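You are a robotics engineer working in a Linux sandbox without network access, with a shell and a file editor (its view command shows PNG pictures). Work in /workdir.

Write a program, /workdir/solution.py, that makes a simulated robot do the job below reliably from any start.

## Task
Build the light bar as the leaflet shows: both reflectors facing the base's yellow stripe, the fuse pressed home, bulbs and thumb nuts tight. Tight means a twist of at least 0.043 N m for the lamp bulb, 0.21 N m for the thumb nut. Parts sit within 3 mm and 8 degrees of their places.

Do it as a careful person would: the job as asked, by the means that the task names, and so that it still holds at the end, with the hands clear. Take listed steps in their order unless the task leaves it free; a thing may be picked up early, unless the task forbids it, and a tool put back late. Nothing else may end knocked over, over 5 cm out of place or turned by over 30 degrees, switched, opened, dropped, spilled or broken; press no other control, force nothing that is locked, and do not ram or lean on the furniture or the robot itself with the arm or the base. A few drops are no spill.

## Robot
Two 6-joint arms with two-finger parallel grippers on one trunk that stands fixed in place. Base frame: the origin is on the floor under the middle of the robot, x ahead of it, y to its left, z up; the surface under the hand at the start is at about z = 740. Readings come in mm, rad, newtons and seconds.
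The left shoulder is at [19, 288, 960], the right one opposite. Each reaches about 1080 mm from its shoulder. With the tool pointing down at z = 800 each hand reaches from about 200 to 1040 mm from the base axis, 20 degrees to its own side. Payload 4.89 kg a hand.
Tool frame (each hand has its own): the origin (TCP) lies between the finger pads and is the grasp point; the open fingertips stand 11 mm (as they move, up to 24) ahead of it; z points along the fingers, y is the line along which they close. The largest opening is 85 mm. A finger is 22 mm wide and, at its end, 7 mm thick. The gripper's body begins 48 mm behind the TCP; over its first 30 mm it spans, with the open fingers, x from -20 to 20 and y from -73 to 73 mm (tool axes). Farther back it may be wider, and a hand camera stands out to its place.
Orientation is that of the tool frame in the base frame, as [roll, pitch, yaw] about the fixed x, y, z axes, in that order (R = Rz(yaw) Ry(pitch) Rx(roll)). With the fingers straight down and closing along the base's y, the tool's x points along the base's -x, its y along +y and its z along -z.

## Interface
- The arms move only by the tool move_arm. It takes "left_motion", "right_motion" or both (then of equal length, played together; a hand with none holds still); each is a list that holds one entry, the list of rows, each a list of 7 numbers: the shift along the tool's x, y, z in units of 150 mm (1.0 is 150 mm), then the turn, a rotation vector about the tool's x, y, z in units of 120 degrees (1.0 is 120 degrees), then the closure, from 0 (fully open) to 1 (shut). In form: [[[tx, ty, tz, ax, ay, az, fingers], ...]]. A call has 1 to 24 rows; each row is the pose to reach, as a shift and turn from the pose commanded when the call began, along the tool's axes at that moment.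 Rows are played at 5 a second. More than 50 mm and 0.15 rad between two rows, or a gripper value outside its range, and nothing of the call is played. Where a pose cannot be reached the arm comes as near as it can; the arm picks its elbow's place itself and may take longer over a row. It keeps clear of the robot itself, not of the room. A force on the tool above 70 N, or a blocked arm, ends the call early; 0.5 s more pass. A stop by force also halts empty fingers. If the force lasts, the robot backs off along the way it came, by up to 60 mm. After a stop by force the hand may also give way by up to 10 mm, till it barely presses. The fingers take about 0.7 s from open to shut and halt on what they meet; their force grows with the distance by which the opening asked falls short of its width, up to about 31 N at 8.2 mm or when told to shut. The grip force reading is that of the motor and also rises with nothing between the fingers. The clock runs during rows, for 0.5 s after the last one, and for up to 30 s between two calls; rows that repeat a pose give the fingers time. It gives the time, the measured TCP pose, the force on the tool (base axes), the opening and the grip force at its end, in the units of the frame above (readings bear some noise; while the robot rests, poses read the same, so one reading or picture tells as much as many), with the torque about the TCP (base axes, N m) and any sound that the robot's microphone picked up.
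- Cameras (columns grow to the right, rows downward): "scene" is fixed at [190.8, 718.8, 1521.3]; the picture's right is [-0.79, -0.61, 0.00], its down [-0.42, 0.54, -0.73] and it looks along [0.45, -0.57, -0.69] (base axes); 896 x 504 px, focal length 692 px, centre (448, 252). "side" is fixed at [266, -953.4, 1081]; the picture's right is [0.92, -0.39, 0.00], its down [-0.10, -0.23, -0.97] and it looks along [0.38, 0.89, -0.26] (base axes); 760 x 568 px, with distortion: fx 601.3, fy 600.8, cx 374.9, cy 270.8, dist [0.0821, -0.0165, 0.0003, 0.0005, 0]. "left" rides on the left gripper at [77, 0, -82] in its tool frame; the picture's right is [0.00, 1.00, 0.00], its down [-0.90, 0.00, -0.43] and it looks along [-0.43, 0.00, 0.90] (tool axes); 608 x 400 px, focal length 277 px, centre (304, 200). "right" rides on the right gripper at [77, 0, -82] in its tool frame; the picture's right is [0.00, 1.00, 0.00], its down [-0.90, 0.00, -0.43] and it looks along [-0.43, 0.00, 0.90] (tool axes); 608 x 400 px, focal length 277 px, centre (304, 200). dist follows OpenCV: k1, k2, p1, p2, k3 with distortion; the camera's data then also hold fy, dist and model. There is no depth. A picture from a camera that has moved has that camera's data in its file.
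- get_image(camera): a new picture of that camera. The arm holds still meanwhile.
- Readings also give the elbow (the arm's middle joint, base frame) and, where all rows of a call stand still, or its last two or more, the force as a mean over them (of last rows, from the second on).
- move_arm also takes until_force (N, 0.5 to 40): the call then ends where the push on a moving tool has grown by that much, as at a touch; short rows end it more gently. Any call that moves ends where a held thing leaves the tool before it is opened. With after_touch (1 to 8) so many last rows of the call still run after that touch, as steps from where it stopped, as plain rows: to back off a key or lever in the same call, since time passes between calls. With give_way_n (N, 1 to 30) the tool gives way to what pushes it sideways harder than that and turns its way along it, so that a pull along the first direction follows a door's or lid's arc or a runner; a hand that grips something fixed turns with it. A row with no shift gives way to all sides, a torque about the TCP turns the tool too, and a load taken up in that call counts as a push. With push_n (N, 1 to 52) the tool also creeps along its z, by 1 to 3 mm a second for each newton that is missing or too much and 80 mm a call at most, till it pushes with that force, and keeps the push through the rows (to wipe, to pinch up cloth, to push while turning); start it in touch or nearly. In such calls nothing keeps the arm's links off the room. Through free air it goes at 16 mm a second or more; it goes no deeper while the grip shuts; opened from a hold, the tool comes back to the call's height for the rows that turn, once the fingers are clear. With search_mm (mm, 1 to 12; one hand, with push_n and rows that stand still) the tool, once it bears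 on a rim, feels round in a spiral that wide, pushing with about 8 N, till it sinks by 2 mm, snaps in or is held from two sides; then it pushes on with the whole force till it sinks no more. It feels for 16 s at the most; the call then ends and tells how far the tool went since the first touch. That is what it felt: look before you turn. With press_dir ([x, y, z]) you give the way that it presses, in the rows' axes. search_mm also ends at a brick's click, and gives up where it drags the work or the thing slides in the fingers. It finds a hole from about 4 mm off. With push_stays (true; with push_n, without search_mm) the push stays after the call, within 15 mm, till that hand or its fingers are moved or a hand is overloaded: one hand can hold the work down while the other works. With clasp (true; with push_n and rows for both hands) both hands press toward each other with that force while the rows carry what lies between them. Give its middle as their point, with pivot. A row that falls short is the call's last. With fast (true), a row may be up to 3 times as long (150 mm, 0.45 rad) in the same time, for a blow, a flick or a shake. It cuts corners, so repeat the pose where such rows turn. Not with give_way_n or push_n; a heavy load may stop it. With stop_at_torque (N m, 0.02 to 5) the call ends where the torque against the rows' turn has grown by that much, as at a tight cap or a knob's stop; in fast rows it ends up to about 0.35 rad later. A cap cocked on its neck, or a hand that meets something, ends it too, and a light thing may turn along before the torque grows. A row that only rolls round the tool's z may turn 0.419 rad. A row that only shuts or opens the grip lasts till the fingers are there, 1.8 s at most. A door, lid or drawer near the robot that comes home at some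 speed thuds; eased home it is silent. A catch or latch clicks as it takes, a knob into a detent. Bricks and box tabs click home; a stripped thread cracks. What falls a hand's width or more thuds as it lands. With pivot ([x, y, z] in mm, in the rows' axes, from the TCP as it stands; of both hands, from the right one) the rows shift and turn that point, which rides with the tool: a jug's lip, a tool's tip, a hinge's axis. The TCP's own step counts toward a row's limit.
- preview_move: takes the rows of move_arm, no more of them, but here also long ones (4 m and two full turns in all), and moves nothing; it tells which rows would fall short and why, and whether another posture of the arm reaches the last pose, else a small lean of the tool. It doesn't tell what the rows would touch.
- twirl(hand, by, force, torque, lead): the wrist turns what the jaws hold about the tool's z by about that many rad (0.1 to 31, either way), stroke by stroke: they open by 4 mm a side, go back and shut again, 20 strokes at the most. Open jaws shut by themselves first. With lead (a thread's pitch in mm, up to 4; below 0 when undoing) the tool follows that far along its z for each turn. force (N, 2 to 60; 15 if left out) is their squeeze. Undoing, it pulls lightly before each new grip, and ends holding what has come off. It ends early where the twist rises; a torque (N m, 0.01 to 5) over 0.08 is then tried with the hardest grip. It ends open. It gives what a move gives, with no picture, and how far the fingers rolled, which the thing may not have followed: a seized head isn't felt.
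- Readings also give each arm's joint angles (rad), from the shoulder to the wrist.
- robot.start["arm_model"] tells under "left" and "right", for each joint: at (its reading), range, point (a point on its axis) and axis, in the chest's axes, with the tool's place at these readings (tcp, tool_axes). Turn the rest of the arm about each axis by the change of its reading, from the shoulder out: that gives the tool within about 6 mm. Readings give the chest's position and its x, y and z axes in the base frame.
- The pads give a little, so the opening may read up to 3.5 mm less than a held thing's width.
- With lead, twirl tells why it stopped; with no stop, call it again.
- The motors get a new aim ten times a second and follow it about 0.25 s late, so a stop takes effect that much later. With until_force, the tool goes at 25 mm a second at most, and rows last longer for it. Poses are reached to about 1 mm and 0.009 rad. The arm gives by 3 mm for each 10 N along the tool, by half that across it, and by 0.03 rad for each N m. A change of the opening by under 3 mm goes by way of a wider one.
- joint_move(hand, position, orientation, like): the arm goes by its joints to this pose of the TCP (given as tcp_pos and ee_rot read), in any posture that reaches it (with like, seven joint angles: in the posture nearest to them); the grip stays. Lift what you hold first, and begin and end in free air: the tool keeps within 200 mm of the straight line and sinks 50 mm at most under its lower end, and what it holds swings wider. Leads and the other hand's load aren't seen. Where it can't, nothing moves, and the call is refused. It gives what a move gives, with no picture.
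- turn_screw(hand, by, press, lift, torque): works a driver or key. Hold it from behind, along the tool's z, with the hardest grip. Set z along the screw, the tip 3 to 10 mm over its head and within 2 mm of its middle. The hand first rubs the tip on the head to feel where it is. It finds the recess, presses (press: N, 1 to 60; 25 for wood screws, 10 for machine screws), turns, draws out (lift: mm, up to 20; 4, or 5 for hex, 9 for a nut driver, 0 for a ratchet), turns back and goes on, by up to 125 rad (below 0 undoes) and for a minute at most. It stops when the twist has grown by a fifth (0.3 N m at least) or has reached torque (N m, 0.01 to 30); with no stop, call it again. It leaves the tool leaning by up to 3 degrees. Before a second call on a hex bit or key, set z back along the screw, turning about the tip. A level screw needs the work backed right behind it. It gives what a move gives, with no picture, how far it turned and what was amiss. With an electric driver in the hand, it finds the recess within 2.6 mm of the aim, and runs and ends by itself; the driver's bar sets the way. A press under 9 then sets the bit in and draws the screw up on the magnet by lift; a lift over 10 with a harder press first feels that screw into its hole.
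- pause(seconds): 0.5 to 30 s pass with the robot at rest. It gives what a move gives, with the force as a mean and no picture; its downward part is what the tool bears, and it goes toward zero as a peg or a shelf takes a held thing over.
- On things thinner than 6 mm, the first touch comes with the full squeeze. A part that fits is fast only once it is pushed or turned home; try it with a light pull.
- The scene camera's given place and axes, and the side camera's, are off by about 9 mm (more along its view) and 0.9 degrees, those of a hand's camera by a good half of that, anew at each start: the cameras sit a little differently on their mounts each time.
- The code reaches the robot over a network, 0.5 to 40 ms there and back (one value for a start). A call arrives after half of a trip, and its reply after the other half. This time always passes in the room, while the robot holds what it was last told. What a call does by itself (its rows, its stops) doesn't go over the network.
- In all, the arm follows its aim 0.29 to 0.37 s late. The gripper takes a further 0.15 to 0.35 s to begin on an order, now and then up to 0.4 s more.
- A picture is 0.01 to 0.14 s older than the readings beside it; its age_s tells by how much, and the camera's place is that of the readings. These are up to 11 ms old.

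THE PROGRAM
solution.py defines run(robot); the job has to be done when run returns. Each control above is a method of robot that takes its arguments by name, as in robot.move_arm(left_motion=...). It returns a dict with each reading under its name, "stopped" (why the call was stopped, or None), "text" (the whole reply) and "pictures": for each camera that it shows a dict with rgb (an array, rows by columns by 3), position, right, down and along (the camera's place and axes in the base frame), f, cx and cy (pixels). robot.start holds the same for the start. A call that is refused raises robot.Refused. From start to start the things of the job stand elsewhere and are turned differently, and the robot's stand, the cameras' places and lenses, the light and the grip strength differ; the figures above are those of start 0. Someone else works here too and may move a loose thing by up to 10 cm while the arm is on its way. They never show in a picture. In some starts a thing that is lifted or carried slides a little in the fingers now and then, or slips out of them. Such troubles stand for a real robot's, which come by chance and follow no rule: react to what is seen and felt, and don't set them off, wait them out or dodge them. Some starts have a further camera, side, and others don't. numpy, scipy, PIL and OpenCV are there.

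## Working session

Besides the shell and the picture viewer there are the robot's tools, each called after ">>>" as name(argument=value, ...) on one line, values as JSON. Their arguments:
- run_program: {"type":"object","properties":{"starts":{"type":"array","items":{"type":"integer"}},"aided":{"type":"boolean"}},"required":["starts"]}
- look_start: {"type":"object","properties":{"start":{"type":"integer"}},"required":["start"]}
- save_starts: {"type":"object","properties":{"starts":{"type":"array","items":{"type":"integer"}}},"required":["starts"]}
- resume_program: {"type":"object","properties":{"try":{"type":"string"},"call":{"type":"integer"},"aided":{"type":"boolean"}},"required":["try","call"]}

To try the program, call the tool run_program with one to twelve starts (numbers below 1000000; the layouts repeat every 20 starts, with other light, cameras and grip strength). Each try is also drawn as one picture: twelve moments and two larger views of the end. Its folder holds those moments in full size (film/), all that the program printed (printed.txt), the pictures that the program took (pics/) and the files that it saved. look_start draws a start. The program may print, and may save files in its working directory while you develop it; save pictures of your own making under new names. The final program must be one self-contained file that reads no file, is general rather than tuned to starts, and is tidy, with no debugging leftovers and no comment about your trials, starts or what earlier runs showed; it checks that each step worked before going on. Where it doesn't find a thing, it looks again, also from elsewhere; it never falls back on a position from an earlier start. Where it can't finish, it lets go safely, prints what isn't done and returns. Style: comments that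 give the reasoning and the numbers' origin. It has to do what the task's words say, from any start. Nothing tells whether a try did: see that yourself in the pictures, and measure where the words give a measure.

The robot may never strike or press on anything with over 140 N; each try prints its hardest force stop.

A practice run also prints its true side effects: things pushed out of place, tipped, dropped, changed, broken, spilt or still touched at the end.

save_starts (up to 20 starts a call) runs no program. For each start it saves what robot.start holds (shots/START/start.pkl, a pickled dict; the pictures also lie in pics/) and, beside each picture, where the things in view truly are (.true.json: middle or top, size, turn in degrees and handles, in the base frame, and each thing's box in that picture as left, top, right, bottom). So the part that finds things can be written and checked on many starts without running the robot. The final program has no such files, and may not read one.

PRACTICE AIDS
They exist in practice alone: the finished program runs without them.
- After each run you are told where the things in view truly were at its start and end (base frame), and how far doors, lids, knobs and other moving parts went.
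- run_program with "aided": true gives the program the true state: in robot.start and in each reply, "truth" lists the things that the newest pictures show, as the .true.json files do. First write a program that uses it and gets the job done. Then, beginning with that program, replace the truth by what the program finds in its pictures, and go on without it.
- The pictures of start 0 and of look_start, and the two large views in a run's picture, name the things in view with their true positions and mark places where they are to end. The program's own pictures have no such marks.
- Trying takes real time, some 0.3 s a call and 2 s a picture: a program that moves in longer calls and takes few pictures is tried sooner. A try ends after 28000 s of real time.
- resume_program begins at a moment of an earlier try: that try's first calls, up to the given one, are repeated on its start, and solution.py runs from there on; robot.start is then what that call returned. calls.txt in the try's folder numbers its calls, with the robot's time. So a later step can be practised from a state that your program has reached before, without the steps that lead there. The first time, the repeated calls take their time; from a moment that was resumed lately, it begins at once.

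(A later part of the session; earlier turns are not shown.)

```bash
cd /workdir; sed -n 561,1120p solution.py
```

```text
        eye = self.camera[:3, 3]
        for shape, T in bodies:
            if len(index):
                back = inv(T)
                index = index[~shape.hides(apply(back, eye), apply(back, points[index]))]
        return index

    def visible(self, shape, T, others=()):
        """The edge points that show of a shape at pose T."""
        index = shape.facing(apply(inv(T), self.camera[:3, 3]))
        return index[self.unhidden(apply(T, shape.points[index]), [(shape, T), *others])]

    def seek(self, shape, T, index, reach):
        """Look across the projected edges, up to reach pixels, for a clear change of colour.

        Gives for each point its place, the edge's normal in the picture, the offset found along it,
        how clear the edge is (0 to 1), and how many pixels of edge the point stands for.
        """
        points = apply(T, shape.points[index])
        pixels = self.project(points)
        along = self.project(points + 0.1 * shape.tangents[index] @ T[:3, :3].T) - pixels
        span = np.minimum(norm(along, axis=1) * 10 * shape.length[index], 4.0) * shape.weight[index]
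        along = unit(along)
        normals = [n[index] @ T[:3, :3].T for n in shape.normals]
        inner = np.all([np.sum(n * (self.camera[:3, 3] - points), 1) > 0 for n in normals], 0)
        across = along[:, ::-1] * [-1, 1]
        across[np.sum(across * (self.project(points + 0.1 * sum(normals)) - pixels), 1) < 0] *= -1  # outward

        steps = np.arange(-reach - 1.5, reach + 1.51, 0.5)
        strip = self.sample(pixels[:, None, None] + steps[:, None, None] * across[:, None, None]
                            + np.array([-1.0, 0, 1])[:, None] * along[:, None, None])
        profile, steps = strip.mean(2), steps[3:-3]
        change = norm(profile[:, 3:-1] - profile[:, 1:-3], axis=2)
        lengthwise = norm(strip[:, 3:-3, 2] - strip[:, 3:-3, 0], axis=2) / 2
        before, peak, after = change[:, :-2], change[:, 1:-1], change[:, 2:]
        # Grain gives changes of about 4 grey levels; an edge that runs askew is another thing's.
        clear = peak ** 2 / (peak ** 2 + 10.0 ** 2 + (2.5 * lengthwise) ** 2)
        clear *= (peak >= before) & (peak > after)

        # An outline has the part's colour on its inner side only, any other edge on both sides.
        hues, own = self.hues(profile), np.zeros(profile.shape[:2])
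        colours = shape.colours[shape.solid[index]]
        for colour in set(colours):
            own[colours == colour] = likeness(hues[colours == colour], colour)
        apt = 0.2 + 0.8 * own[:, :-6] * np.where(inner[:, None], own[:, 6:], 1 - 0.6 * own[:, 6:])

        merit = clear * apt * peak ** 0.4 * np.exp(-0.5 * (steps / (0.8 * reach)) ** 2)
        best = np.arange(len(index)), merit.argmax(1)
        bend = np.minimum(before[best] - 2 * peak[best] + after[best], -1e-6)
        offset = steps[best[1]] + np.clip(0.25 * (before[best] - after[best]) / bend, -0.25, 0.25)
        return Edges(points, across, offset, clear[best], span * np.where(inner, 0.5, 1.0))

    def slopes(self, edges):
        """By how many pixels each edge point moves along its normal for each mm in the room."""
        camera = self.camera
        local = apply(inv(camera), edges.points)
        depth = local[:, 2:]
        rate = np.c_[edges.across, -np.sum(edges.across * local[:, :2], 1, keepdims=True) / depth]
        return (rate * self.f / depth) @ camera[:3, :3].T


def trust(edges, reach):
    """Least-squares weights (1 / px^2) for edges found within a reach; outliers count for little."""
    return edges.clear * edges.span / 4 / (1 + (edges.offset / (0.6 * reach)) ** 2) ** 2 / (0.3 * reach) ** 2


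def equations(shape, T, sights, reach):
    """Least-squares terms for a shift and turn of a shape about its middle (base axes),
    followed by those for a shift and turn of the camera on its mount."""
    H, g = np.zeros((12, 12)), np.zeros(12)
    for view, index in sights:
        edges, camera = view.seek(shape, T, index, reach), view.camera
        slopes, weights = view.slopes(edges), trust(edges, reach)
        J = np.c_[slopes, np.cross(edges.points - apply(T, shape.middle), slopes), -slopes @ camera[:3, :3],
                  -np.cross(edges.points - camera[:3, 3], slopes) @ camera[:3, :3]]
        H += J.T @ (J * weights[:, None])
        g += J.T @ (weights * edges.offset)
    return H, g


def sights_of(shape, T, views, others=()):
    """The views that show a shape, each with the edge points that it shows."""
    return [(view, index) for view in views if len(index := view.visible(shape, T, others))]


# How far a fit may take a thing from its guessed pose: mm along, and rad about, x, y and z.
LEVEL = 20, 20, 1e-3, 1e-5, 1e-5, 0.3
LOOSE = 10, 10, 5, 0.2, 0.2, 0.3


def fit(shape, T, views, spread=LEVEL, reaches=(4, 3, 2, 1.5, 1.5), others=(), axes=None):
    """Move a shape onto its edges in the pictures. The spread holds at and along the pose axes."""
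    axes = shift(*apply(T, shape.middle)) if axes is None else axes
    stiffness, moved = np.diag(1 / np.square(spread)), np.zeros(6)
    for number, reach in enumerate(reaches):
        if number % 3 == 0:
            sights = sights_of(shape, T, views, others)
        H, g = equations(shape, T, sights, reach)
        rot, lever = axes[:3, :3], apply(T, shape.middle) - axes[:3, 3]
        B = np.block([[rot, np.cross(rot.T, lever).T], [np.zeros((3, 3)), rot]])
        step = np.linalg.solve(B.T @ H[:6, :6] @ B + stiffness, B.T @ g[:6] - stiffness @ moved)
        moved += step
        T = axes @ shift(*step[:3]) @ turn(*step[3:]) @ inv(axes) @ T
    return T


def edge_match(shape, T, views, others=()):
    """The share of a shape's edges that the pictures show where they should be."""
    found, sought = 0.0, 20.0  # so that a few pixels' worth prove nothing
    for view, index in sights_of(shape, T, views, others):
        pixel = norm(view.camera[:3, 3] - apply(T, shape.middle)) / view.f
        tolerance = max(1.0, 0.7 / pixel)
        edges = view.seek(shape, T, index, round(3 * tolerance) / 2)
        found += np.sum(edges.span * edges.clear / (1 + (edges.offset / tolerance) ** 4))
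        sought += edges.span.sum()
    return found / sought


def edge_span(shape, T, views, others=()):
    """How many pixels' worth of a shape's edges the pictures ought to show."""
    return sum(view.seek(shape, T, index, 1).span.sum() for view, index in sights_of(shape, T, views, others))


def colour_match(shape, T, views, others=(), unseen=0.0):
    """The share of a shape's skin that has its proper colour in the pictures."""
    points, normals, owner = (column[:400] for column in shape.skin)
    found, sought = 10 * unseen, 10.0
    for view in views:
        facing = np.sum(normals * unit(apply(inv(T), view.camera[:3, 3]) - points), 1)
        index = np.flatnonzero(facing > 0.2)
        index = index[view.unhidden(apply(T, points[index]), [(shape, T), *others])]
        for colour in set(shape.colours[owner[index]]):
            some = index[shape.colours[owner[index]] == colour]
            hues = view.hues(view.sample(view.project(apply(T, points[some]))))
            least = 0.6 * (colour == "chrome")  # that takes on any colour around it
            found += facing[some] @ np.maximum(likeness(hues, colour), 0.8 * likeness(hues + SHADE, colour)).clip(least)
            sought += facing[some].sum()
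    return found / sought


def match(shape, T, views, others=()):
    return edge_match(shape, T, views, others) * np.sqrt(colour_match(shape, T, views, others))


def spun(kind, T, views, others, degrees=range(-90, 90, 3)):
    """A gear's turn shows only in its two thin pins, so several turns are tried."""
    if kind is not GEAR:
        return T
    return max((T @ turn(z=angle) for angle in deg(degrees)), key=lambda U: edge_match(GEAR_PINS, U, views, others))


def refine(kind, T, views, others=(), leeway=0.0, loose=False):
    """Fit a thing that may be some mm off a guess. Gives its pose, and how well the pictures show it there.

    One picture tells height and tilt poorly, so these are left as guessed. With loose they
    are fitted as well, and taken if they explain the pictures clearly better.
    """
    shape = kind.shape
    if not views:
        return T, 0.0
    pixel = min(norm(view.camera[:3, 3] - apply(T, shape.middle)) / view.f for view in views)
    reaches = 4, 3, 2, 1.5, 1.5
    wide = tuple(reach for reach in (16, 12, 9, 6, 6) if reach < leeway / pixel) + reaches

    def best_of(poses):
        return max(((U, match(shape, U, views, others)) for U in poses), key=lambda pair: pair[1])

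    def fitted(spread, starts):
        poses = [fit(shape, U, views, spread, first, others) for U in starts for first in {wide, reaches}]
        return best_of([fit(shape, spun(kind, best_of(poses)[0], views, others), views, spread, (1.5, 1.5), others)])

    best = fitted(LEVEL, [T])
    if loose:
        U, merit = fitted(LOOSE, [T, best[0]])
        if merit - 0.07 > best[1]:
            return U, merit - 0.07
    return best


def right_way_round(kind, T, views, others):
    """Turns a dome's pose round if need be: its ends differ only in that one is closed, and the rib is off centre."""
    if kind not in DOMES:
        return T
    return max(T, T @ HALF, key=lambda U: edge_match(DOME_RIB, U, views, others)
               + colour_match(DOME_END, U, views, [(kind.shape, T), *others], 0.5))


def refine_held(kind, T, view, others, point):
    """Fit a thing that is pinched at a point. Gives its pose and its match.

    Between the pads it can only slide and swing. One picture hardly tells a slide down from
    one aside, so that is considered only if the thing does not show where it should.
    """
    T = spun(kind, T, [view], others, range(-8, 9))  # a gear may turn by half a tooth as the pads close
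    shape, across = kind.shape, unit(view.tool[:3, 1] * [1, 1, 0])
    axes = pose(np.array([cross(across, EYE[2]), across, EYE[2, :3]]).T, apply(T, point))

    def fitted(U, spread, reaches):
        U = fit(shape, U, [view], spread, reaches, others, axes)
        return U, match(shape, U, [view], others)

    still, merit = fitted(T, (1, 0.1, 1e-3, 1e-5, 1e-5, 0.01), (3, 2, 1.5, 1.5))
    if merit > 0.4 and alike(kind, still, T, 1.0, deg(2)):
        return still, merit
    starts = (axes @ shift(x, 0, z) @ turn(y=deg(swing)) @ inv(axes) @ T
              for x, z, swing in itertools.product((-3, 0, 3), (0, -4), (-8, 0, 8)))
    slid, better = max((fitted(U, (1, 0.1, 1, 1e-5, 0.04, 0.01), (6, 4, 3, 2, 1.5, 1.5)) for U in starts),
                       key=lambda pair: pair[1] - gap(pair[0], T)[0] / 200)
    if alike(kind, still, T, 1.0, deg(2)) and better < merit + 0.1:
        return still, merit
    return slid, better


def best_views(shape, T, views, others=(), count=5):
    """Those views that show the most of a shape, and from nearest."""
    points = apply(T, shape.skin[0][:12])
    merits = [len(view.unhidden(points, others)) / norm(view.camera[:3, 3] - points[0]) for view in views]
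    return [views[k] for k in np.argsort(merits)[::-1][:count] if merits[k] > 0]


DOME_END = Shape([prism(rect(80, 40) + [0, 25], 76, 76.1, "lens", at=ALONG_X)])
DOME_RIB = Shape(RED.shape.solids[2:])
GEAR_PINS = Shape(GEAR.shape.solids[2:])
BASE_OUTLINE = Shape([BASE.shape.solids[0], prism(rect(31, 12.8), RIM, SOCKET_TOP, "white", at=SOCKET)], 4.0)


def fit_mounting(views, base):
    """Find how a camera sits on its hand, from its views of the base from all round. Gives the base's pose."""
    mounting = views[0].mounting
    stiffness = np.diag(1 / np.square([10, 10, 1e-3, 1e-6, 1e-6, 0.1, 5, 5, 5, 0.01, 0.01, 0.01]))
    # The base's many inner edges could be mistaken for each other, so the bare outline comes first.
    for shape, reaches in ((BASE_OUTLINE, (20, 14, 10, 7, 5, 3, 2)), (BASE.shape, (2, 1.5, 1.5, 1, 1))):
        for reach in reaches:
            H, g = equations(shape, base, sights_of(shape, base, views), reach)
            step = np.linalg.solve(H + stiffness, g)
            base = shift(*step[:3]) @ about(apply(base, shape.middle), turn(*step[3:6])) @ base
            mounting.offset = mounting.offset @ shift(*step[6:9]) @ turn(*step[9:])
    mounting.slack = 3
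    for view in views:
        view.mask_hand()
    return base


# ---------------------------------------------------------------------------
# Finding things
# ---------------------------------------------------------------------------

BENCH = 740.0


@cache
def stencil(kind, rest):
    """What a lying thing looks like from above: for each colour and height, points with weights.
    They count for it on its upper faces, and against it just outside its outline."""
    shape, T = kind.shape, kind.rests[rest]
    eye = apply(inv(T), [0, 0, 3000])
    points, normals, owner = (column[:6000] for column in shape.skin)
    up = np.flatnonzero(normals @ T[2, :3] > 0.3)
    up = up[~shape.hides(eye, points[up])]
    rim = shape.facing(eye)
    outward = unit((sum(shape.normals)[rim] @ T[:3, :3].T) * [1, 1, 0])
    halo = apply(T, shape.points[rim]) + max(4, shape.radius / 15) * outward
    outside = ~shape.hides(eye, apply(inv(T), halo * [1, 1, 0] - [0, 0, 2])) & ~shape.hides(eye, shape.points[rim])
    places, weights, colours = [apply(T, points[up])], [np.full(len(up), 1 / len(up))], [shape.colours[owner[up]]]
    for colour in sorted(set(colours[0])):  # each sums to nought, so that a plain patch of it scores nothing
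        beside = outside & (shape.colours[shape.solid[rim]] == colour)
        places.append(halo[beside if beside.any() else outside])
        weights.append(np.full(len(places[-1]), -np.mean(colours[0] == colour) / len(places[-1])))
        colours.append(np.full(len(places[-1]), colour))
    places, weights, colours = map(np.concatenate, (places, weights, colours))
    colours[np.isin(colours, ("steel", "chrome"))] = "white"  # from above they mirror the ceiling
    step = 5 if shape.radius < 100 else 15
    levels = np.round(places[:, 2] / step) * step
    groups = {key: (colours == key[0]) & (levels == key[1]) for key in set(zip(colours, levels)) if key[1] < 115}
    return {key: (places[some, :2], weights[some]) for key, some in groups.items() if abs(weights[some]).sum() > 0.004}


class Chart:
    """A patch of the bench, with the colours from several pictures laid over level planes above it.
    At a surface's true height the pictures agree; at other heights they blur."""

    def __init__(self, views, low, high, cell=2.0):
        self.views, self.low, self.cell = views, np.array(low, float), cell
        self.size = tuple(np.ceil((high - self.low) / cell).astype(int))
        self.tints, self.seen, self.layers = {}, {}, {}

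    def laid(self, pictures, height):
        total = np.zeros(self.size[::-1], np.float32)
        plane = np.array([[self.cell, 0, self.low[0]], [0, self.cell, self.low[1]], [0, 0, BENCH + height], [0, 0, 1]])
        for view, picture in zip(self.views, pictures):
            lens = np.array([[view.f, 0, view.centre[0]], [0, view.f, view.centre[1]], [0, 0, 1]])
            total += cv2.warpPerspective(picture, lens @ inv(view.camera)[:3] @ plane, self.size,
                                         flags=cv2.INTER_LINEAR | cv2.WARP_INVERSE_MAP)
        return total / 255

    def layer(self, colour, height):
        if colour not in self.tints:
            self.tints[colour] = [np.uint8(255 * likeness(view.hues(view.rgb), colour)) * view.free
                                  for view in self.views]
        if height not in self.seen:
            self.seen[height] = self.laid([255 * view.free for view in self.views], height)
        if (colour, height) not in self.layers:
            share = self.laid(self.tints[colour], height) / (self.seen[height] + 0.4)
            self.layers[colour, height] = np.uint8(255 * share)
        return self.layers[colour, height] / np.float32(255)

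    def outline(self):
        """The corners of the bench top, as far as it lies in the patch."""
        green = cv2.morphologyEx(np.uint8(self.layer("bench", 0) > 0.4), cv2.MORPH_OPEN, disc(3))
        contour = max(cv2.findContours(green, cv2.RETR_EXTERNAL, cv2.CHAIN_APPROX_SIMPLE)[0], key=cv2.contourArea)
        return np.float32(self.low + self.cell * cv2.convexHull(contour)[:, 0])

    def guesses(self, kind, rests, count, allowed=lambda kind, T: True, ground=0):
        """The likeliest rough poses of a kind of thing, among those that a test allows."""
        half = int(1.1 * kind.shape.radius / self.cell) + 4
        peaks = []
        for rest in rests:
            fold = kind.fold if abs(kind.rests[rest][2, 2]) > 0.999 else 1
            yaws = np.arange(0, 360 / fold, 15 if kind.shape.radius < 60 else 6) if fold else [0]
            for yaw in deg(yaws):
                score = 0
                for (colour, level), (points, weights) in stencil(kind, rest).items():
                    cells = np.round(points @ turn(z=yaw)[:2, :2].T / self.cell).astype(int) + half
                    kernel = np.zeros((2 * half + 1,) * 2, np.float32)
                    np.add.at(kernel, (cells[:, 1], cells[:, 0]), weights)
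                    layer = self.layer(colour, level + ground)
                    score += cv2.filter2D(layer, -1, kernel, borderType=cv2.BORDER_CONSTANT)
                rows, columns = np.nonzero((score > 0.1) & (score == cv2.dilate(score, np.ones((9, 9)))))
                peaks += [(score[row, column], self.low + self.cell * np.array([column, row]), yaw, rest)
                          for row, column in zip(rows, columns)]
        poses = []
        for _, place, yaw, rest in sorted(peaks, key=lambda peak: -peak[0]):
            T = shift(*place, BENCH + ground) @ turn(z=yaw) @ kind.rests[rest]
            if not any(alike(kind, T, U, 12, deg(35)) for U in poses) and allowed(kind, T):
                poses.append(T)
                if len(poses) == count:
                    break
        return poses


class Swarm:
    """Finds a thing that lies on others and may lean any way: it scores many poses roughly, and varies the best."""

    random = np.random.default_rng(0)  # shared, so that a second search tries other poses

    def __init__(self, kind, views, others):
        self.kind, self.views, self.relief = kind, views, Relief(others)
        share = kind.shape.length * kind.shape.weight
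        self.index = self.random.choice(len(share), 200, p=share / share.sum())
        self.skin, self.outward, owner = (column[:80] for column in kind.shape.skin)
        colours, self.paint = np.unique(kind.shape.colours[owner], return_inverse=True)
        self.tints = [np.dstack([likeness(view.hues(view.rgb), colour) for colour in colours]) for view in views]
        for view, tint in zip(views, self.tints):  # bright things all look much alike, so the known ones are dimmed
            known = np.zeros_like(view.free)
            for shape, T in others:
                if shape.colours[0] in ("white", "steel", "chrome"):
                    cv2.fillConvexPoly(known, view.hull(apply(T, shape.corners)), 1)
            tint[known > 0] *= 0.6

    @staticmethod
    def grain(view, blur):
        """For each pixel how clear an edge runs near it, as a complex number with twice the edge's angle."""
        slopes = (cv2.Sobel(view.rgb, cv2.CV_32F, 1, 0) + 1j * cv2.Sobel(view.rgb, cv2.CV_32F, 0, 1)) / 4
        edges = -np.sum(slopes ** 2, 2) / (np.sum(abs(slopes) ** 2, 2) + 20.0 ** 2) * view.free
        edges = blur * (cv2.GaussianBlur(edges.real, (0, 0), blur) + 1j * cv2.GaussianBlur(edges.imag, (0, 0), blur))
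        return edges / np.maximum(abs(edges), 1)

    def score(self, rots, places, grains):
        """Lower poses of the thing's middle till it touches what is beneath. Gives how well they match the pictures."""
        shape, index = self.kind.shape, self.index
        edges, tangents, *normals, skin, outward = (
            np.float32(vectors) @ np.float32(rots).transpose(0, 2, 1) for vectors in
            (shape.points[index] - shape.middle, shape.tangents[index], *(n[index] for n in shape.normals),
             self.skin - shape.middle, self.outward))
        ground = self.relief.maps[0][self.relief.cells((edges + places[:, None]).reshape(-1, 3))]
        places[:, 2] = np.max(ground.reshape(len(rots), -1) - edges[..., 2], 1)
        edges, skin = edges + np.float32(places[:, None]), skin + np.float32(places[:, None])
        found, sought = np.zeros((2, len(rots))), np.full((2, len(rots)), 10.0)
        for view, grain, tint in zip(self.views, grains, self.tints):
            eye, pixels = np.float32(view.camera[:3, 3]), (view.project(edges), view.project(skin))
            first, second = (np.sum(n * (eye - edges), 2) > 0 for n in normals)
            facing = (first != second) | (first & shape.crease[index]), np.sum(outward * (eye - skin), 2) > 0
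            along = unit(view.project(edges + tangents) - pixels[0]) @ [1, -1j]
            values = (grain[view.cells(pixels[0])] * along ** 2).real, tint[(*view.cells(pixels[1]), self.paint)]
            for k in range(2):
                shown = facing[k] & view.shows(pixels[k])
                found[k] += np.sum(shown * values[k], 1)
                sought[k] += shown.sum(1)
        edge, colour = found / sought
        return (edge + 0.1) * (colour + 0.2)

    def guesses(self, seeds, count=4, size=12000):
        """The likeliest poses near the places of some seed poses."""
        kind, random = self.kind, self.random
        leans = Rotation.from_rotvec(random.normal(size=(size, 3)) * random.choice([0.1, 0.3, 3], (size, 1)))
        yaws = Rotation.from_rotvec(random.uniform(0, 2 * np.pi, (size, 1)) * [0, 0, 1])
        rots = (leans * yaws).as_matrix() @ random.choice(kind.rests, size)[:, :3, :3]
        places = random.choice([apply(T, kind.shape.middle) for T in seeds], size)
        places += random.normal(size=(size, 3)) * random.choice([kind.shape.radius / 5, 40], (size, 1))
        for blur, keep, stride in ((6, 400, 0.25), (4, 150, 0.15), (2.5, 60, 0.08), (1.5, 30, 0.04)):
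            grains = [self.grain(view, blur) for view in self.views]
            scores = self.score(rots, places, grains)
            best = np.argsort(-scores)[:keep]
            rots, places, scores = rots[best], places[best], scores[best]
            for _ in range(20):
                turns, steps = random.normal(size=(2, keep, 3)) * stride * random.uniform(0.2, 1, (keep, 1))
                varied = Rotation.from_rotvec(turns).as_matrix() @ rots, places + steps * kind.shape.radius / 2
                merits = self.score(*varied, grains)
                better = merits > scores
                rots[better], places[better], scores[better] = varied[0][better], varied[1][better], merits[better]
        poses = []
        for k in np.argsort(-scores):
            T = pose(rots[k], places[k]) @ shift(*-kind.shape.middle)
            if not any(alike(kind, T, U, 8, deg(20)) for U in poses):
                poses.append(T)
        return poses[:count]


def twins(kind, T, steps=12):
    """The poses that cannot be told from T; for a round thing, so many of them."""
    count = kind.fold or steps
    return [T @ turn(z=2 * np.pi * k / count) for k in range(count)]


def alike(kind, A, B, distance, angle):
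    if norm(apply(A, kind.shape.middle) - apply(B, kind.shape.middle)) > distance:
        return False
    return (min(gap(A, U)[1] for U in twins(kind, B)) if kind.fold else tilt_of(inv(A) @ B)) <= angle


# ---------------------------------------------------------------------------
# The arms
# ---------------------------------------------------------------------------

class Trouble(Exception):
    """A step did not go as it should."""


class Arm:
    """One arm: what it can reach, where it is, and the calls that move it."""

    STEP, SWING = 45.0, 0.135  # a row may go 50 mm and 0.15 rad
    SCATTER = 0.45  # mm on each axis, by which a move misses the pose that was asked for

    def __init__(self, robot, side):
        self.robot, self.side = robot, side
        self.sign = 1 if side == "left" else -1
        model = robot.start["arm_model"][side]
        points, axes = np.array(model["point"]), np.array(model["axis"])
        self.root = points[0] @ np.array(robot.start["chest axes"]) + robot.start["chest position"]
        self.offset = (points[6] - points[0]) @ axes[1]
        self.upper, self.fore = (norm(np.cross(points[b] - points[a], axes[1])) for a, b in ((1, 3), (3, 4)))
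        self.knuckle = abs((points[6] - points[4]) @ axes[5])
        self.length = abs((model["tcp"] - points[5]) @ axes[6])
        self.roll_limit = model["range"][6][1] - 0.12
        self.mounting = Mounting()
        self.bias = EYE  # the camera's data tell the tool's pose better than the readings do
        self.closure = 0.0
        self.load, self.in_hand = None, EYE  # the thing that it holds, and that thing's pose in the tool frame
        self.held = OPEN  # the opening at which it took that thing
        self.heard = ""  # all sounds during its calls
        self.read(robot.start)
        self.aim, self.doubt = self.pose, self.SCATTER ** 2

    # The arm is built like a UR5: upper arm and forearm swing in one upright plane.

    def wrist(self, at, along):
        """The wrist's middle, the normal of the arm's plane, and the last link's direction."""
        middle = at - self.length * along
        x, y, _ = middle - self.root
        bearing = np.arctan2(y, x) - np.arcsin(np.clip(self.offset / np.hypot(x, y), -1, 1))
        normal = np.array([-np.sin(bearing), np.cos(bearing), 0])
        return middle, normal, unit(cross(along, normal))

    def roll(self, T):
        """The last joint's angle at a pose, apart from its sign."""
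        ahead = self.wrist(T[:3, 3], T[:3, 2])[2]
        return np.arctan2(-ahead @ T[:3, 1], -ahead @ T[:3, 0])

    def reaches(self, T):
        """Whether the arm gets there with its elbow still bent and its wrist off its stops."""
        middle, normal, ahead = self.wrist(T[:3, 3], T[:3, 2])
        span = middle - self.knuckle * ahead - self.offset * normal - self.root
        return (230 < norm(span) < self.upper + self.fore - 10 and abs(normal @ T[:3, 2]) < 0.9
                and abs(np.arctan2(-ahead @ T[:3, 1], -ahead @ T[:3, 0])) < self.roll_limit)

    def links(self, T):
        """Points round the wrist and the lower forearm, which are about 110 mm thick."""
        middle, normal, ahead = self.wrist(T[:3, 3], T[:3, 2])
        knuckle = middle - self.knuckle * ahead
        end = knuckle - self.offset * normal
        spine = np.array([middle, knuckle, (knuckle + end) / 2, end, end + 100 * unit(self.root - end)])
        return (spine[:, None] + 60 * np.r_[np.eye(3), -np.eye(3)]).reshape(-1, 3)

    def line(self, A, B, step=STEP):
        """Poses from A to B, a row apart. The wrist rolls the way that does not pass its stops."""
        rolls = self.roll(A), self.roll(B)

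        def between(t):
            at, along = (1 - t) * A[:3, 3] + t * B[:3, 3], unit((1 - t) * A[:3, 2] + t * B[:3, 2])
            ahead = self.wrist(at, along)[2]
            level = pose(np.array([-ahead, cross(ahead, along), along]).T, at)
            return level @ turn(z=-(1 - t) * rolls[0] - t * rolls[1])

        marks = [between(t) for t in np.linspace(0, 1, 5)]
        rows = 4 * np.max([gap(a, b) for a, b in zip(marks, marks[1:])] / np.array([step, self.SWING]))
        return [between(t) for t in np.linspace(0, 1, int(rows) + 2)[1:]]

    # Calls

    def read(self, reply):
        self.reply = reply
        self.reading = pose(Rotation.from_euler("xyz", reply[self.side + "_ee_rot"]).as_matrix(),
                            reply[self.side + "_tcp_pos"])
        self.width = reply[self.side + "_grip_width"]
        self.heard += str(reply.get("heard", ""))

    @property
    def pose(self):
        return self.biased(self.reading, self.bias)

    @staticmethod
    def biased(T, bias):
        return pose(bias[:3, :3] @ T[:3, :3], bias[:3, 3] + T[:3, 3])

    def call(self, name, **arguments):
        """A call after which only the readings tell what pose the robot aims at."""
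        try:
            self.read(getattr(self.robot, name)(**arguments))
        except self.robot.Refused as refusal:
            raise Trouble(f"the {self.side} arm refused a move ({refusal})") from None
        self.aim, self.doubt = self.pose, self.SCATTER ** 2
        self.mind_load()
        return self.reply

    def pause(self, seconds=0.5):
        self.read(self.robot.pause(seconds=seconds))
        self.mind_load()

    def mind_load(self):
        thing = self.load
        if thing:
            thing.pose = self.pose @ self.in_hand
            if self.width < self.held - 4:
                self.load = None
                thing.lose("has slipped out of the fingers")

    def play(self, poses, **options):
        """Move through poses, one to a row. Gives why the arm stopped early, or None."""
        for first in range(0, len(poses), 22):  # so that no row turns by over half a turn
            batch = poses[first:first + 22]
            steps = [inv(self.aim) @ T for T in batch]
            rows = [[*map(float, S[:3, 3] / 150), *map(float, rotvec(S) / deg(120)), self.closure] for S in steps]
            # Rows count from the pose last aimed at. It is not read out, so it is tracked
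            # from the readings, which scatter round it.
            doubt = self.doubt + 0.01 + (0.002 * norm(steps[-1][:3, 3])) ** 2
            stopped = self.call("move_arm", **{self.side + "_motion": [rows]}, **options)["stopped"]
            if stopped:
                return stopped
            if gap(self.pose, batch[-1])[0] < 3 and "push_n" not in options:
```

```bash
cd /workdir; sed -n 1121,1640p solution.py
```

```text
                self.aim[:3, 3] += (batch[-1] - self.aim)[:3, 3] * self.SCATTER ** 2 / (doubt + self.SCATTER ** 2)
                self.doubt = 1 / (1 / doubt + 1 / self.SCATTER ** 2)
        return None

    def follow(self, poses):
        """Go through free air. The arm lags after a long way, and is then sent to the last pose again."""
        stopped = self.play(poses + poses[-1:])
        if not stopped and 3 < gap(self.pose, poses[-1])[0] < 25:
            stopped = self.play(self.line(self.aim, poses[-1]))
        distance, angle = gap(self.pose, poses[-1])
        if stopped or distance > 6 or angle > 0.05:
            raise Trouble(f"the {self.side} arm did not get to its pose ({stopped or 'out of reach'})")

    def move(self, T, step=STEP):
        self.follow(self.line(self.aim, T, step))

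    def feel(self, T, force=4):
        """Go slowly toward a pose. Gives whether the tool met something on the way."""
        return bool(self.play(self.line(self.aim, T, 20), until_force=force))

    def push(self, depth, force, **options):
        """Creep straight down by up to a depth, till the tool bears a force; a force below 0 pulls up.

        Unlike a move, this adds no scatter. It goes at 2 mm a second for each newton, and a row lasts 0.2 s.
        """
        for rows in range(4 + int(max(depth, 0) / (0.36 * abs(force))), 0, -22):
            way = -np.sign(force) * self.aim[2, :3]
            self.play([self.aim] * min(rows, 22), push_n=abs(force), press_dir=way.tolist(), **options)

    def settle(self, T, within=0.4):
        """Try for a pose until the foot of what is held, or else the TCP, is that near to its place in x and y."""
        point = self.in_hand[:3, 3] * bool(self.load)
        for attempt in range(12):
            miss = apply(self.pose, point) - apply(T, point)
            askew = gap(self.pose, T)[1] > 0.008 + 0.001 * attempt
            if norm(miss[:2]) < within * 1.06 ** attempt and abs(miss[2]) < 1 and not askew:
                break
            goal = T if askew else pose(self.aim[:3, :3], apply(T, point) - self.pose[:3, :3] @ point)
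            if gap(goal, self.aim)[0] < 0.6:  # the arm ignores a smaller step
                goal = at_height(goal, self.aim[2, 3] + np.copysign(0.6, (goal - self.aim)[2, 3]))
            self.move(goal)

    def fingers(self, width):
        self.closure = float(np.clip(1 - width / OPEN, 0, 1))
        aim, doubt = self.aim, self.doubt
        self.play([aim, aim])
        self.aim, self.doubt = aim, doubt

    def look(self):
        self.pause()  # a picture is up to 0.14 s older than its camera's data
        view = View(self.robot.get_image(camera=self.side)["pictures"][self.side], self.mounting, self.width)
        before = self.pose
        self.bias = pose(view.tool[:3, :3] @ self.reading[:3, :3].T, (view.tool - self.reading)[:3, 3])
        self.aim = self.pose @ inv(before) @ self.aim
        return view


# ---------------------------------------------------------------------------
# What is known of the bench, and how the hands get about over it
# ---------------------------------------------------------------------------

class Thing:
    """A thing with its last known pose, and the one that it was last on its way to."""

    def __init__(self, kind):
        self.kind, self.pose, self.goal = kind, None, None
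        self.lost = True
        self.seated = False
        self.vouched = False  # whether it was missed, and found where it had been: it then just shows poorly

    def haunts(self):
        """The poses at which to look for it first."""
        return [T for T in (self.pose, self.goal) if T is not None]

    def footprint(self):
        return cv2.convexHull(np.float32(apply(self.pose, self.kind.shape.corners)[:, :2]))

    def room(self, other):
        """How far it is from another thing, seen from above; below 0 if they overlap."""
        pairs = itertools.permutations((self.footprint(), other.footprint()))
        return -max(cv2.pointPolygonTest(a, corner.tolist(), True) for a, b in pairs for corner in b[:, 0])

    def lose(self, why):
        """Give up the step at hand, and have the thing looked for again."""
        self.lost, self.seated = True, False
        raise Trouble(f"the {self.kind.name} {why}")


class Relief:
    """How high things stand on the bench, as a map with cells of 1 mm. Whatever is above it can rise freely."""

    LOW, SIZE = np.array([150, -900]), np.array([1150, 1800])

    def __init__(self, bodies, floor=BENCH):
        top = np.full(self.SIZE, floor, np.float32)
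        for shape, T in bodies:
            points = apply(T, shape.cloud)
            np.maximum.at(top, self.cells(points), np.float32(points[:, 2]))
        self.maps = {0: cv2.morphologyEx(top, cv2.MORPH_CLOSE, np.ones((5, 5)))}

    def cells(self, points):
        return tuple(np.clip(points[:, :2] - self.LOW, 0, self.SIZE - 1).astype(int).T)

    def headroom(self, points, margin):
        """By how much some points clear all that stands within a margin of them."""
        if margin not in self.maps:
            self.maps[margin] = cv2.dilate(self.maps[0], disc(min(margin, 4)), iterations=max(1, int(margin / 4)))
        return np.min(points[:, 2] - self.maps[margin][self.cells(points)])


ALOFT = BENCH + STUD_TOP  # no part that stands on the bench is taller than the studs


class Bench:
    def __init__(self):
        self.base, self.leaflet, self.holder = Thing(BASE), Thing(LEAFLET), Thing(HOLDER)
        self.parts = [Thing(kind) for kind in PARTS for _ in range(kind.count)]
        self.things = [self.base, self.leaflet, self.holder, *self.parts]
        self.outline = None

    def bodies(self, *but):
        return [(thing.kind.shape, thing.pose) for thing in self.things if not thing.lost and thing not in but]

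    def loose(self, *but):
        return [part for part in self.parts if not (part.seated or part.lost or part in but)]

    def missing(self):
        """The things to be looked for, the large ones first. The job can be done without the holder."""
        lost = [thing for thing in self.things if thing.lost]
        return sorted(lost, key=lambda thing: -thing.kind.shape.radius) if lost != [self.holder] else []

    def ceiling(self):
        """How high a missing thing may reach: one that has fallen may lie on others, but no higher than it was."""
        tops = [thing.kind.top(EYE if thing.pose is None else thing.pose) for thing in self.missing()]
        return max(ALOFT, *tops) if tops else BENCH

    def inside(self, point):
        """How far a point lies within the bench's edges."""
        return cv2.pointPolygonTest(self.outline, (float(point[0]), float(point[1])), True)

    def beneath(self, kind, T, *but):
        """The kinds of the things over which a thing's middle is at a pose."""
        point = apply(T, kind.shape.middle)[:2].tolist()
        return {thing.kind for thing in self.things if not thing.lost and thing not in but
                and cv2.pointPolygonTest(thing.footprint(), point, False) > 0}

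    def place(self, thing, T):
        """Note where a thing has been seen. The base is loose too, and takes its parts along."""
        if thing is self.base:
            for part in self.parts:
                if part.seated:
                    part.pose = T @ inv(thing.pose) @ part.pose
        thing.pose, thing.lost = T, False


BERTH, CLEAR = 20, 15  # mm kept beside and under a travelling hand, which cuts corners


def clear_height(arm, T, cloud, relief, floor=BENCH):
    """How high the tool must be to travel at a pose; the cloud is the hand with its load."""
    points = np.r_[apply(T, cloud), arm.links(T)]
    return T[2, 3] + max(0.0, CLEAR - relief.headroom(points, BERTH), CLEAR + floor - points[:, 2].min())


def cruise(arm, path, cloud, relief, floor):
    """A path raised over all that is on the way."""
    for _ in range(20):
        # The arm lags by about two rows, so each height is gained that much earlier and kept that much longer.
        heights = np.pad([clear_height(arm, T, cloud, relief, floor) for T in path], 2)
        heights = np.array([max(heights[k:k + 5]) for k in range(len(path))])
        ridge = np.minimum(np.maximum.accumulate(heights), np.maximum.accumulate(heights[::-1])[::-1])
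        stations = [at_height(T, z) for T, z in zip(path, ridge)]
        if all(map(arm.reaches, stations)):
            break
        # The higher the hand, the less far it reaches.
        path = [T if arm.reaches(station) else shift(*5 * unit((arm.root - T[:3, 3])[:2])) @ T
                for T, station in zip(path, stations)]
    return stations


class Pilot:
    """Takes the hands from place to place. One works at a time, while the other waits at its own side."""

    def __init__(self, robot, bench):
        self.bench = bench
        self.arms = [Arm(robot, "left"), Arm(robot, "right")]
        self.parked = set()
        self.caution = 0.0  # mm that are added where the height of things is not known

    def park(self, arm):
        if arm not in self.parked:
            self.fly(arm, tool_pose((420, arm.sign * 560, 1050)))
            self.parked.add(arm)

    def travel(self, arm, goal):
        """Go to a pose, or to as near above it as is safe at speed."""
        self.park(self.arms[arm is self.arms[0]])
        self.parked.discard(arm)
        self.fly(arm, goal)

    def peril(self, arm, stations):
        """How badly a load would fall if it slipped out somewhere on a way: from high up, or near the bench's edge."""
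        kind, poses = arm.load.kind, [T @ arm.in_hand for T in stations]
        verge = 80 + kind.shape.radius
        return sum(kind.bottom(T) - BENCH + max(0.0, verge - self.bench.inside(T[:3, 3])) for T in poses)

    def course(self, arm, goal, cloud, relief, floor):
        """The stations on the way to above a goal."""
        if norm((goal - arm.aim)[:2, 3]) < 60:
            above = at_height(goal, max(goal[2, 3], arm.aim[2, 3]))
            return cruise(arm, [arm.aim] + arm.line(arm.aim, above, 30), cloud, relief, floor)
        path = [arm.aim] + arm.line(arm.aim, goal, 30)
        if not arm.load:  # an empty hand passes over the parts, wherever these may have been moved
            return cruise(arm, path, cloud, relief, max(floor, ALOFT + self.caution))
        # A load stays low, and comes in to its place from the side on which that is possible for longest.
        paths = [path]
        for side, reach, axis in itertools.product(BOTH, (25, 80), self.bench.base.pose[:3, :2].T):
            corner = shift(*side * (reach + arm.load.kind.shape.radius) * axis) @ goal
            if arm.reaches(corner):
                paths.append([arm.aim] + arm.line(arm.aim, corner, 30) + arm.line(corner, goal, 30))
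        ways = [cruise(arm, path, cloud, relief, floor) for path in paths]
        return min(ways, key=lambda way: self.peril(arm, way))

    def fly(self, arm, goal):
        """Go straight up, across and straight down: that slowly, in case something has been put there."""
        relief, floor = Relief(self.bench.bodies(arm.load)), self.bench.ceiling()
        floor += self.caution * (floor > BENCH)
        cloud = hand_cloud(round(np.clip(arm.width, 0, OPEN)))
        cloud = np.r_[cloud, apply(arm.in_hand, arm.load.kind.shape.points) if arm.load else hand_cloud(OPEN)]
        first, last = (at_height(T, clear_height(arm, T, cloud, relief, floor)) for T in (arm.aim, goal))
        poses = arm.line(arm.aim, first, 12)
        while poses[1:] and not arm.reaches(poses[-1]):
            poses.pop()
        for station in poses[-1:] + self.course(arm, goal, cloud, relief, floor):
            poses += arm.line(poses[-1], station)
        try:
            arm.follow(poses)
            if gap(last, poses[-1])[0] > 2 and arm.reaches(last) and arm.feel(last, 6):
                raise Trouble(f"the {arm.side} hand has met something")
        except Trouble:
            if "force" in (arm.reply["stopped"] or ""):  # something stands where it was not thought to
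                self.caution += 40
                for part in self.bench.loose(arm.load):
                    part.lost = gap(part.pose, arm.pose)[0] < 300
            raise


# ---------------------------------------------------------------------------
# Choosing grips
# ---------------------------------------------------------------------------

SLIGHT, WIDE, ROUND = (0, -12, 12, -24, 24), tuple(range(-60, 61, 10)), tuple(range(-170, 181, 10))

# The pads meet a part either side of a point, closing along its y turned by yaw, across a width.
# Their tips pass the point by up to a bite, and stay above the height low, under which the seat is in the way.
# Before and after, they stand open by play more. The tool may lean about the line of closing, by these degrees.
# A rough pinch is not square to the part, which turns as the pads close.
Pinch = namedtuple("Pinch", "point yaw width bite low play leans cost rough", defaults=[0, 16, WIDE, 0, False])
Move = namedtuple("Move", "cost arm pinch start grip goal")

ACROSS = np.pi / 2
STEEP = np.cos(deg(62))  # a hand that leans farther brings its wrist too near the bench
SKEW = np.sin(deg(35))  # how far from level the fingers may close
MOUTH = 11, deg(12)  # a part that is this near to its seat has entered it
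HANDY = 0.8, 0.5  # takes a place toward the robot and toward its middle, where both hands reach
DOME_PINCHES = [Pinch((7.5, 0, 102), 0, 12, 8, 93.5, 20), Pinch((7.5, 0, 102), ACROSS, 74, 8, 93.5, 11, cost=0.8)]
PINCHES = {
    BUSH: [Pinch((0, 0, 5), 0, 32.6, 4)],
    GEAR: [Pinch((0, 0, 5), deg(yaw), 56, 4, leans=SLIGHT, cost=abs(yaw) / 200) for yaw in (0, -45, 45, 90)],
    MOTOR: [Pinch((0, 18.5, 12), ACROSS, 24, 6, 4.5, 12, ROUND), Pinch((0, 18.5, 15), 0, 30, 4, 10.5, 9, ROUND, 0.4)],
    BULB: [Pinch((0, 0, 32), 0, 19, 7, leans=ROUND)],
    REFLECTOR: [Pinch((0, 7, 51), ACROSS, 52, 9, leans=ROUND), Pinch((0, 17, 52), 0, 4.5, 7, leans=ROUND, cost=2)],
    FUSE: [Pinch((0, 0, 21), ACROSS, 29, 6, 8, 10, ROUND), Pinch((0, 0, 21), 0, 9, 6, 10, 12, ROUND)],
    MIRROR: [Pinch((0, 0, 61), 0, 26, 7, leans=ROUND)],
    RED: DOME_PINCHES,
    AMBER: DOME_PINCHES,
    COVER: [Pinch((0, 0, 95), 0, 10, 6, 88), Pinch((0, 0, 95), ACROSS, 38, 6, 88, 14, cost=0.8),
            # Once it has fallen over: by the edge of its rib, across a leg, and by the foot of a leg.
            Pinch((0, 0, 102.5), 0, 10, 6, leans=(-90, -75, 75, 90), cost=1),
            Pinch((0, 68.75, 70), ACROSS, 56, 8, leans=(-110, -90, -70), cost=1),
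            Pinch((0, 68.75, 10), 0, 2.5, 8, leans=tuple(range(120, 241, 15)), cost=3)],
    NUT: [Pinch((0, 0, 11), 0, 27.5, 5, 5, 12, ROUND)],
}


@cache
def contacts(kind, pinch):
    """The points of a part that lie in the plane of either pad."""
    across = apply(inv(tool_pose(pinch.point, pinch.yaw)), kind.shape.cloud)[:, 1]
    return [kind.shape.cloud[abs(side * across - pinch.width / 2) < 1.3] for side in BOTH]


def hold(kind, pinch, grip):
    """How far a part could slide in a grip before it is off the pads, which are 22 mm wide."""
    sides = (apply(inv(grip), points) for points in contacts(kind, pinch))
    return min(np.minimum(11 - abs(points[:, 0]), tip_of(pinch.width) - points[:, 2]).max() for points in sides)


@cache
def deepest_grip(kind, pinch, lean, floor):
    """The tool's pose in a part's frame, and its hold. The floor is the plane on which the part lies, in that frame.

    The tips clear the floor and the seat by 1.5 mm. A leaning pad reaches lowest
    with one corner, so it may hold better a little aside of the pinch's point.
    """
    def grip(aside):
        T = tool_pose(pinch.point, pinch.yaw, deg(lean)) @ shift(aside)
        bites = [(height - 1.5 - 11 * abs(x) - (pinch.width + pinch.play) / 2 * abs(y)) / -z
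                 for x, y, z, height in np.array([floor, (0, 0, 1, -pinch.low)]) @ T if z < -STEEP]
        T = T @ shift(z=round(min([pinch.bite, *bites]), 1) - tip_of(pinch.width))
        return T, hold(kind, pinch, T) - abs(aside) / 20

    centred = grip(0)
    return centred if centred[1] > 7 else max(map(grip, range(-10, 11, 2)), key=lambda pair: pair[1])


def downward(T):
    """Whether the fingers point downward at a tool pose, and close about level."""
    return T[2, 2] < -STEEP and abs(T[2, 1]) < SKEW


def strain(arm, T):
    """How awkward a tool pose is."""
    cramped = arm.sign * T[1, 3] < -320 or T[0, 3] - arm.length * T[0, 2] < 300  # by the other arm, or the trunk
    if cramped or not downward(T) or not arm.reaches(T):
        return np.inf
    lean = np.pi - tilt_of(T)
    return 1.3 * lean + lean ** 4 + 0.03 * arm.roll(T) ** 2 + max(0.0, -arm.sign * T[1, 3]) / 800


class Planner:
    """Finds the arm and grip with which one thing gets from a pose to another."""

    def __init__(self, pilot, thing):
        self.pilot, self.thing, self.kind = pilot, thing, thing.kind
        self.relief = Relief(pilot.bench.bodies(thing))

    def squeeze(self, arm, pinch, T, grip):
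        """A cost for how near to other things the hand comes when it grips the thing at pose T."""
        tool, cloud = T @ grip, hand_cloud(round(min(OPEN, pinch.width + pinch.play)))
        points = np.r_[apply(tool, cloud), arm.links(tool)]
        body = np.r_[cloud[:, 2] < -10, np.ones(len(points) - len(cloud))]  # only the fingers may come close from above
        for margin, cost in ((8, 0.0), (4, 0.3), (1.5, 1.2)):
            if self.relief.headroom(points - np.outer(body, [0, 0, margin]), margin) > 0.3:
                laden = np.r_[cloud, apply(inv(grip), self.kind.shape.points)]
                top = max(clear_height(arm, tool, laden, self.relief), tool[2, 3] + 35)
                return cost if arm.reaches(at_height(tool, top)) else np.inf
        return np.inf

    def picks(self, start, upright=False):
        """All ways to grip the thing, with their cost. With upright, the tool must lie along the thing's axis."""
        floor = start[2] - [0, 0, 0, max(BENCH, self.kind.bottom(start))]
        for pinch in PINCHES[self.kind]:
            for lean, spin in itertools.product((0,) if upright else pinch.leans, twins(self.kind, EYE, 24)):
                T = start @ spin
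                if not downward(T @ tool_pose(pinch.point, pinch.yaw, deg(lean))):
                    continue
                grip, depth = deepest_grip(self.kind, pinch, lean, tuple(np.round(floor @ spin, 3)))
                for flip, arm in itertools.product((EYE, HALF), self.pilot.arms) if depth > 3 else ():
                    blind = 0.5 * (self.kind is REFLECTOR and flip is HALF)  # from behind, its shell hides its foot
                    cost = pinch.cost + blind + 0.1 * max(0.0, 10 - depth) ** 2 + strain(arm, T @ grip @ flip)
                    yield Move(cost, arm, pinch, T, grip @ flip, None)

    def snatches(self, start):
        """Rough grips from straight above, at any turn and a little aside, for a thing that is hemmed in."""
        shape, top, bottom = self.kind.shape, self.kind.top(start), self.kind.bottom(start)
        tips = max(top - 40, min((top + bottom) / 2 - 2.5, top - 12), bottom + 2)
        for yaw, aside in itertools.product(deg(np.arange(0, 360, 10)), (0, -4, 4, -8, 8)):
            T = tool_pose(apply(start, shape.middle), yaw) @ shift(aside)
            x, y, _ = apply(inv(T) @ start, shape.cloud).T
            low, high = y[abs(x) < 13].min(), y[abs(x) < 13].max()
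            if high - low < OPEN - 8:
                pinch = Pinch(shape.middle, 0, high - low, 0, play=8, rough=True)
                T = at_height(T @ shift(y=(low + high) / 2), tips + tip_of(pinch.width - 10))
                for arm in self.pilot.arms:
                    cost = pinch.width / 10 + abs(aside) / 8 + strain(arm, T)
                    yield Move(cost, arm, pinch, start, inv(start) @ T, None)

    def ending(self, move, goal):
        """The cost of the best way to set the thing down at a goal with a move's grip, and its pose there."""
        best = np.inf, goal
        options = [(strain(move.arm, T @ move.grip), T) for T in twins(self.kind, goal)]
        for cost, T in sorted(options, key=lambda option: option[0]):
            if cost < best[0] and (cost := cost + self.squeeze(move.arm, move.pinch, T, move.grip)) < best[0]:
                best = cost, T
        return best

    def direct(self, picks, goal, limit=np.inf):
        """The best single move that begins with one of some picks, or None."""
        best, endings = None, {}
        for move in sorted(picks, key=lambda move: move.cost):
            if move.cost >= limit:
                break
            key = move.arm, move.grip.tobytes()
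            if key not in endings:
                endings[key] = self.ending(move, goal)
            cost = move.cost + endings[key][0]
            if cost < limit and (cost := cost + self.squeeze(move.arm, move.pinch, move.start, move.grip)) < limit:
                best, limit = move._replace(cost=cost, goal=endings[key][1]), cost
        return best

    def spots(self, near):
        """A few free places on the bench, the roomy ones near a point first."""
        bench, size = self.pilot.bench, self.kind.shape.radius
        room = cv2.distanceTransform(np.uint8(self.relief.maps[0] < BENCH + 1), cv2.DIST_L2, 5)
        grid = np.mgrid[380:900:15, -600:601:15].reshape(2, -1).T
        room = np.minimum(room[self.relief.cells(grid)], [2 * bench.inside(point) - 50 for point in grid]) - size
        spots = []
        for k in np.argsort(norm(grid - near, axis=1) / 6 - np.minimum(room, 50)):
            if room[k] > 12 and bench.inside(grid[k]) > size and all(norm(grid[k] - spot) > 70 for spot in spots):
                spots.append(grid[k])
        return spots[:10]

    def halts(self, near, rest, use_holder=False):
        """Groups of poses in which the thing can be set down, to be gripped anew or by the other hand."""
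        holder = self.pilot.bench.holder
        if use_holder and self.kind in STANDS and not holder.lost:
            stands = (holder.pose @ stand for stand in STANDS[self.kind])
            yield [T for T in stands if self.relief.headroom(T[None, :3, 3], 8) > -11]  # if empty: they are 10 mm deep
        for spot in self.spots(near):
            yield [shift(*spot, BENCH) @ turn(z=deg(yaw)) @ rest
                   for yaw in range(0, 360 if tilt_of(rest) > 0.1 else 360 // (self.kind.fold or 8), 45)]

    def refuge(self, move):
        """What becomes of a move that cannot be finished: one that sets the thing down nearby, or where it was."""
        for halts in self.halts(move.arm.pose[:2, 3] * [0.8, 1], self.kind.steady[0], self.kind is BULB):
            ways = (self.ending(move, halt) for halt in halts)
            cost, goal = min(ways, key=lambda way: way[0], default=(np.inf, None))
            if cost < np.inf and not self.pilot.bench.missing():
                return move._replace(goal=goal)
        return move._replace(goal=move.start)

    def route(self, start, goal, upright):
        """The move to the goal, or else the first of two, or None."""
        # What has fallen onto the base is put on the bench first, so that the work can be looked over.
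        fallen = BASE in self.pilot.bench.beneath(self.kind, start) and not alike(self.kind, start, goal, *MOUTH)
        best = None if fallen else self.direct(self.picks(start, upright), goal)
        limit = best.cost - 2.5 if best else np.inf  # what the risks of another grip are worth
        picks = list(self.picks(start)) if limit > 1 else []
        for halts in self.halts(goal[:2, 3] * HANDY, self.kind.steady[0], tilt_of(start) > deg(30)) if picks else ():
            for halt in halts:
                first = self.direct(picks, halt, limit)
                second = first and self.direct(self.picks(halt, upright), goal, limit - first.cost)
                if second:
                    best, limit = first, first.cost + second.cost
            if limit < 3.5:
                break
        return best

    def detour(self, start, goal, upright):
        """For a thing that has fallen badly: a move that lays it down so that there is a route from there, or None."""
        picks = list(self.picks(start))
        for rest in (*self.kind.steady[1:], self.kind.laid(start), self.kind.steady[0]):
            moves = (self.direct(picks, halt) for halts in self.halts(goal[:2, 3] * HANDY, rest) for halt in halts)
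            for move in sorted(itertools.islice(filter(None, moves), 8), key=lambda move: move.cost):
                if self.route(move.goal, goal, upright):
                    return move
        return None

    def rescue(self, start, goal):
        """A move that merely gets the thing out into the open, or None."""
        picks = list(self.snatches(start))
        halts = itertools.chain(*self.halts(goal[:2, 3] * HANDY, self.kind.laid(start)))
        return next(filter(None, (self.direct(picks, halt) for halt in halts)), None)

    def next_move(self, goal, upright):
        """The move that best brings the thing nearer to a goal, or None."""
        start = self.thing.pose
        return self.route(start, goal, upright) or self.detour(start, goal, upright) or self.rescue(start, goal)

    def aside(self):
        """A move that shifts the thing wholly off its place, to a near one with room round it, or None."""
        bench, start = self.pilot.bench, self.thing.pose
        relief, picks = Relief(bench.bodies()), list(self.picks(start))
        best, limit = None, np.inf
        for reach, angle in itertools.product(range(60, 400, 20), deg(range(0, 360, 10))):
            halt = shift(reach * np.cos(angle), reach * np.sin(angle), BENCH - self.kind.bottom(start)) @ start
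            shadow = apply(halt, self.kind.shape.points[::3]) * [1, 1, 0] + [0, 0, BENCH + 1]
            if relief.headroom(shadow, 12) > 0 and all(bench.inside(point) > 15 for point in shadow):
                cost = reach / 100 + 3 * (relief.headroom(shadow, 48) < 0)
                if move := self.direct(picks, halt, limit - cost):
                    best, limit = move, cost + move.cost
        return best


# ---------------------------------------------------------------------------
# Looking round
# ---------------------------------------------------------------------------

# A thing is there if it matches above SURE, or from near above FAIR. Above LIKELY it is worth a closer look.
SURE, FAIR, LIKELY = 0.42, 0.35, 0.27
OVERHANG = 12  # mm by which a part at the very edge may seem to be off the bench, whose outline is rough


class Scout:
    """Finds the things with the hand cameras, which are far more exact than the fixed ones once calibrated."""

    HEIGHT = 1020  # for the tool while the bench is unknown: its tips then clear the leaflet, the tallest thing

    def __init__(self, pilot):
        self.pilot, self.bench = pilot, pilot.bench
        self.unfound = []  # what the last search did not turn up

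    def picture(self, arm, T):
        self.pilot.travel(arm, T)
        if arm.closure and not arm.load:
            arm.fingers(OPEN)
        return arm.look()

    def glance(self, arm, poses):
        """The views, one or none, from the first of some poses that an arm reaches."""
        with suppress(Trouble):
            return [self.picture(arm, T) for T in itertools.islice(filter(arm.reaches, poses), 1)]
        return []

    def gaze(self, arm, point, yaw, distance, lean=0.0):
        """Glance at a point with the camera on a given side of it. Far points are looked at aslant."""
        T = tool_pose((0, 0, 0), yaw, lean)
        T = shift(*point - apply(T @ MOUNT, [0, 0, distance])) @ T
        x, y = unit((arm.root - point)[:2])
```

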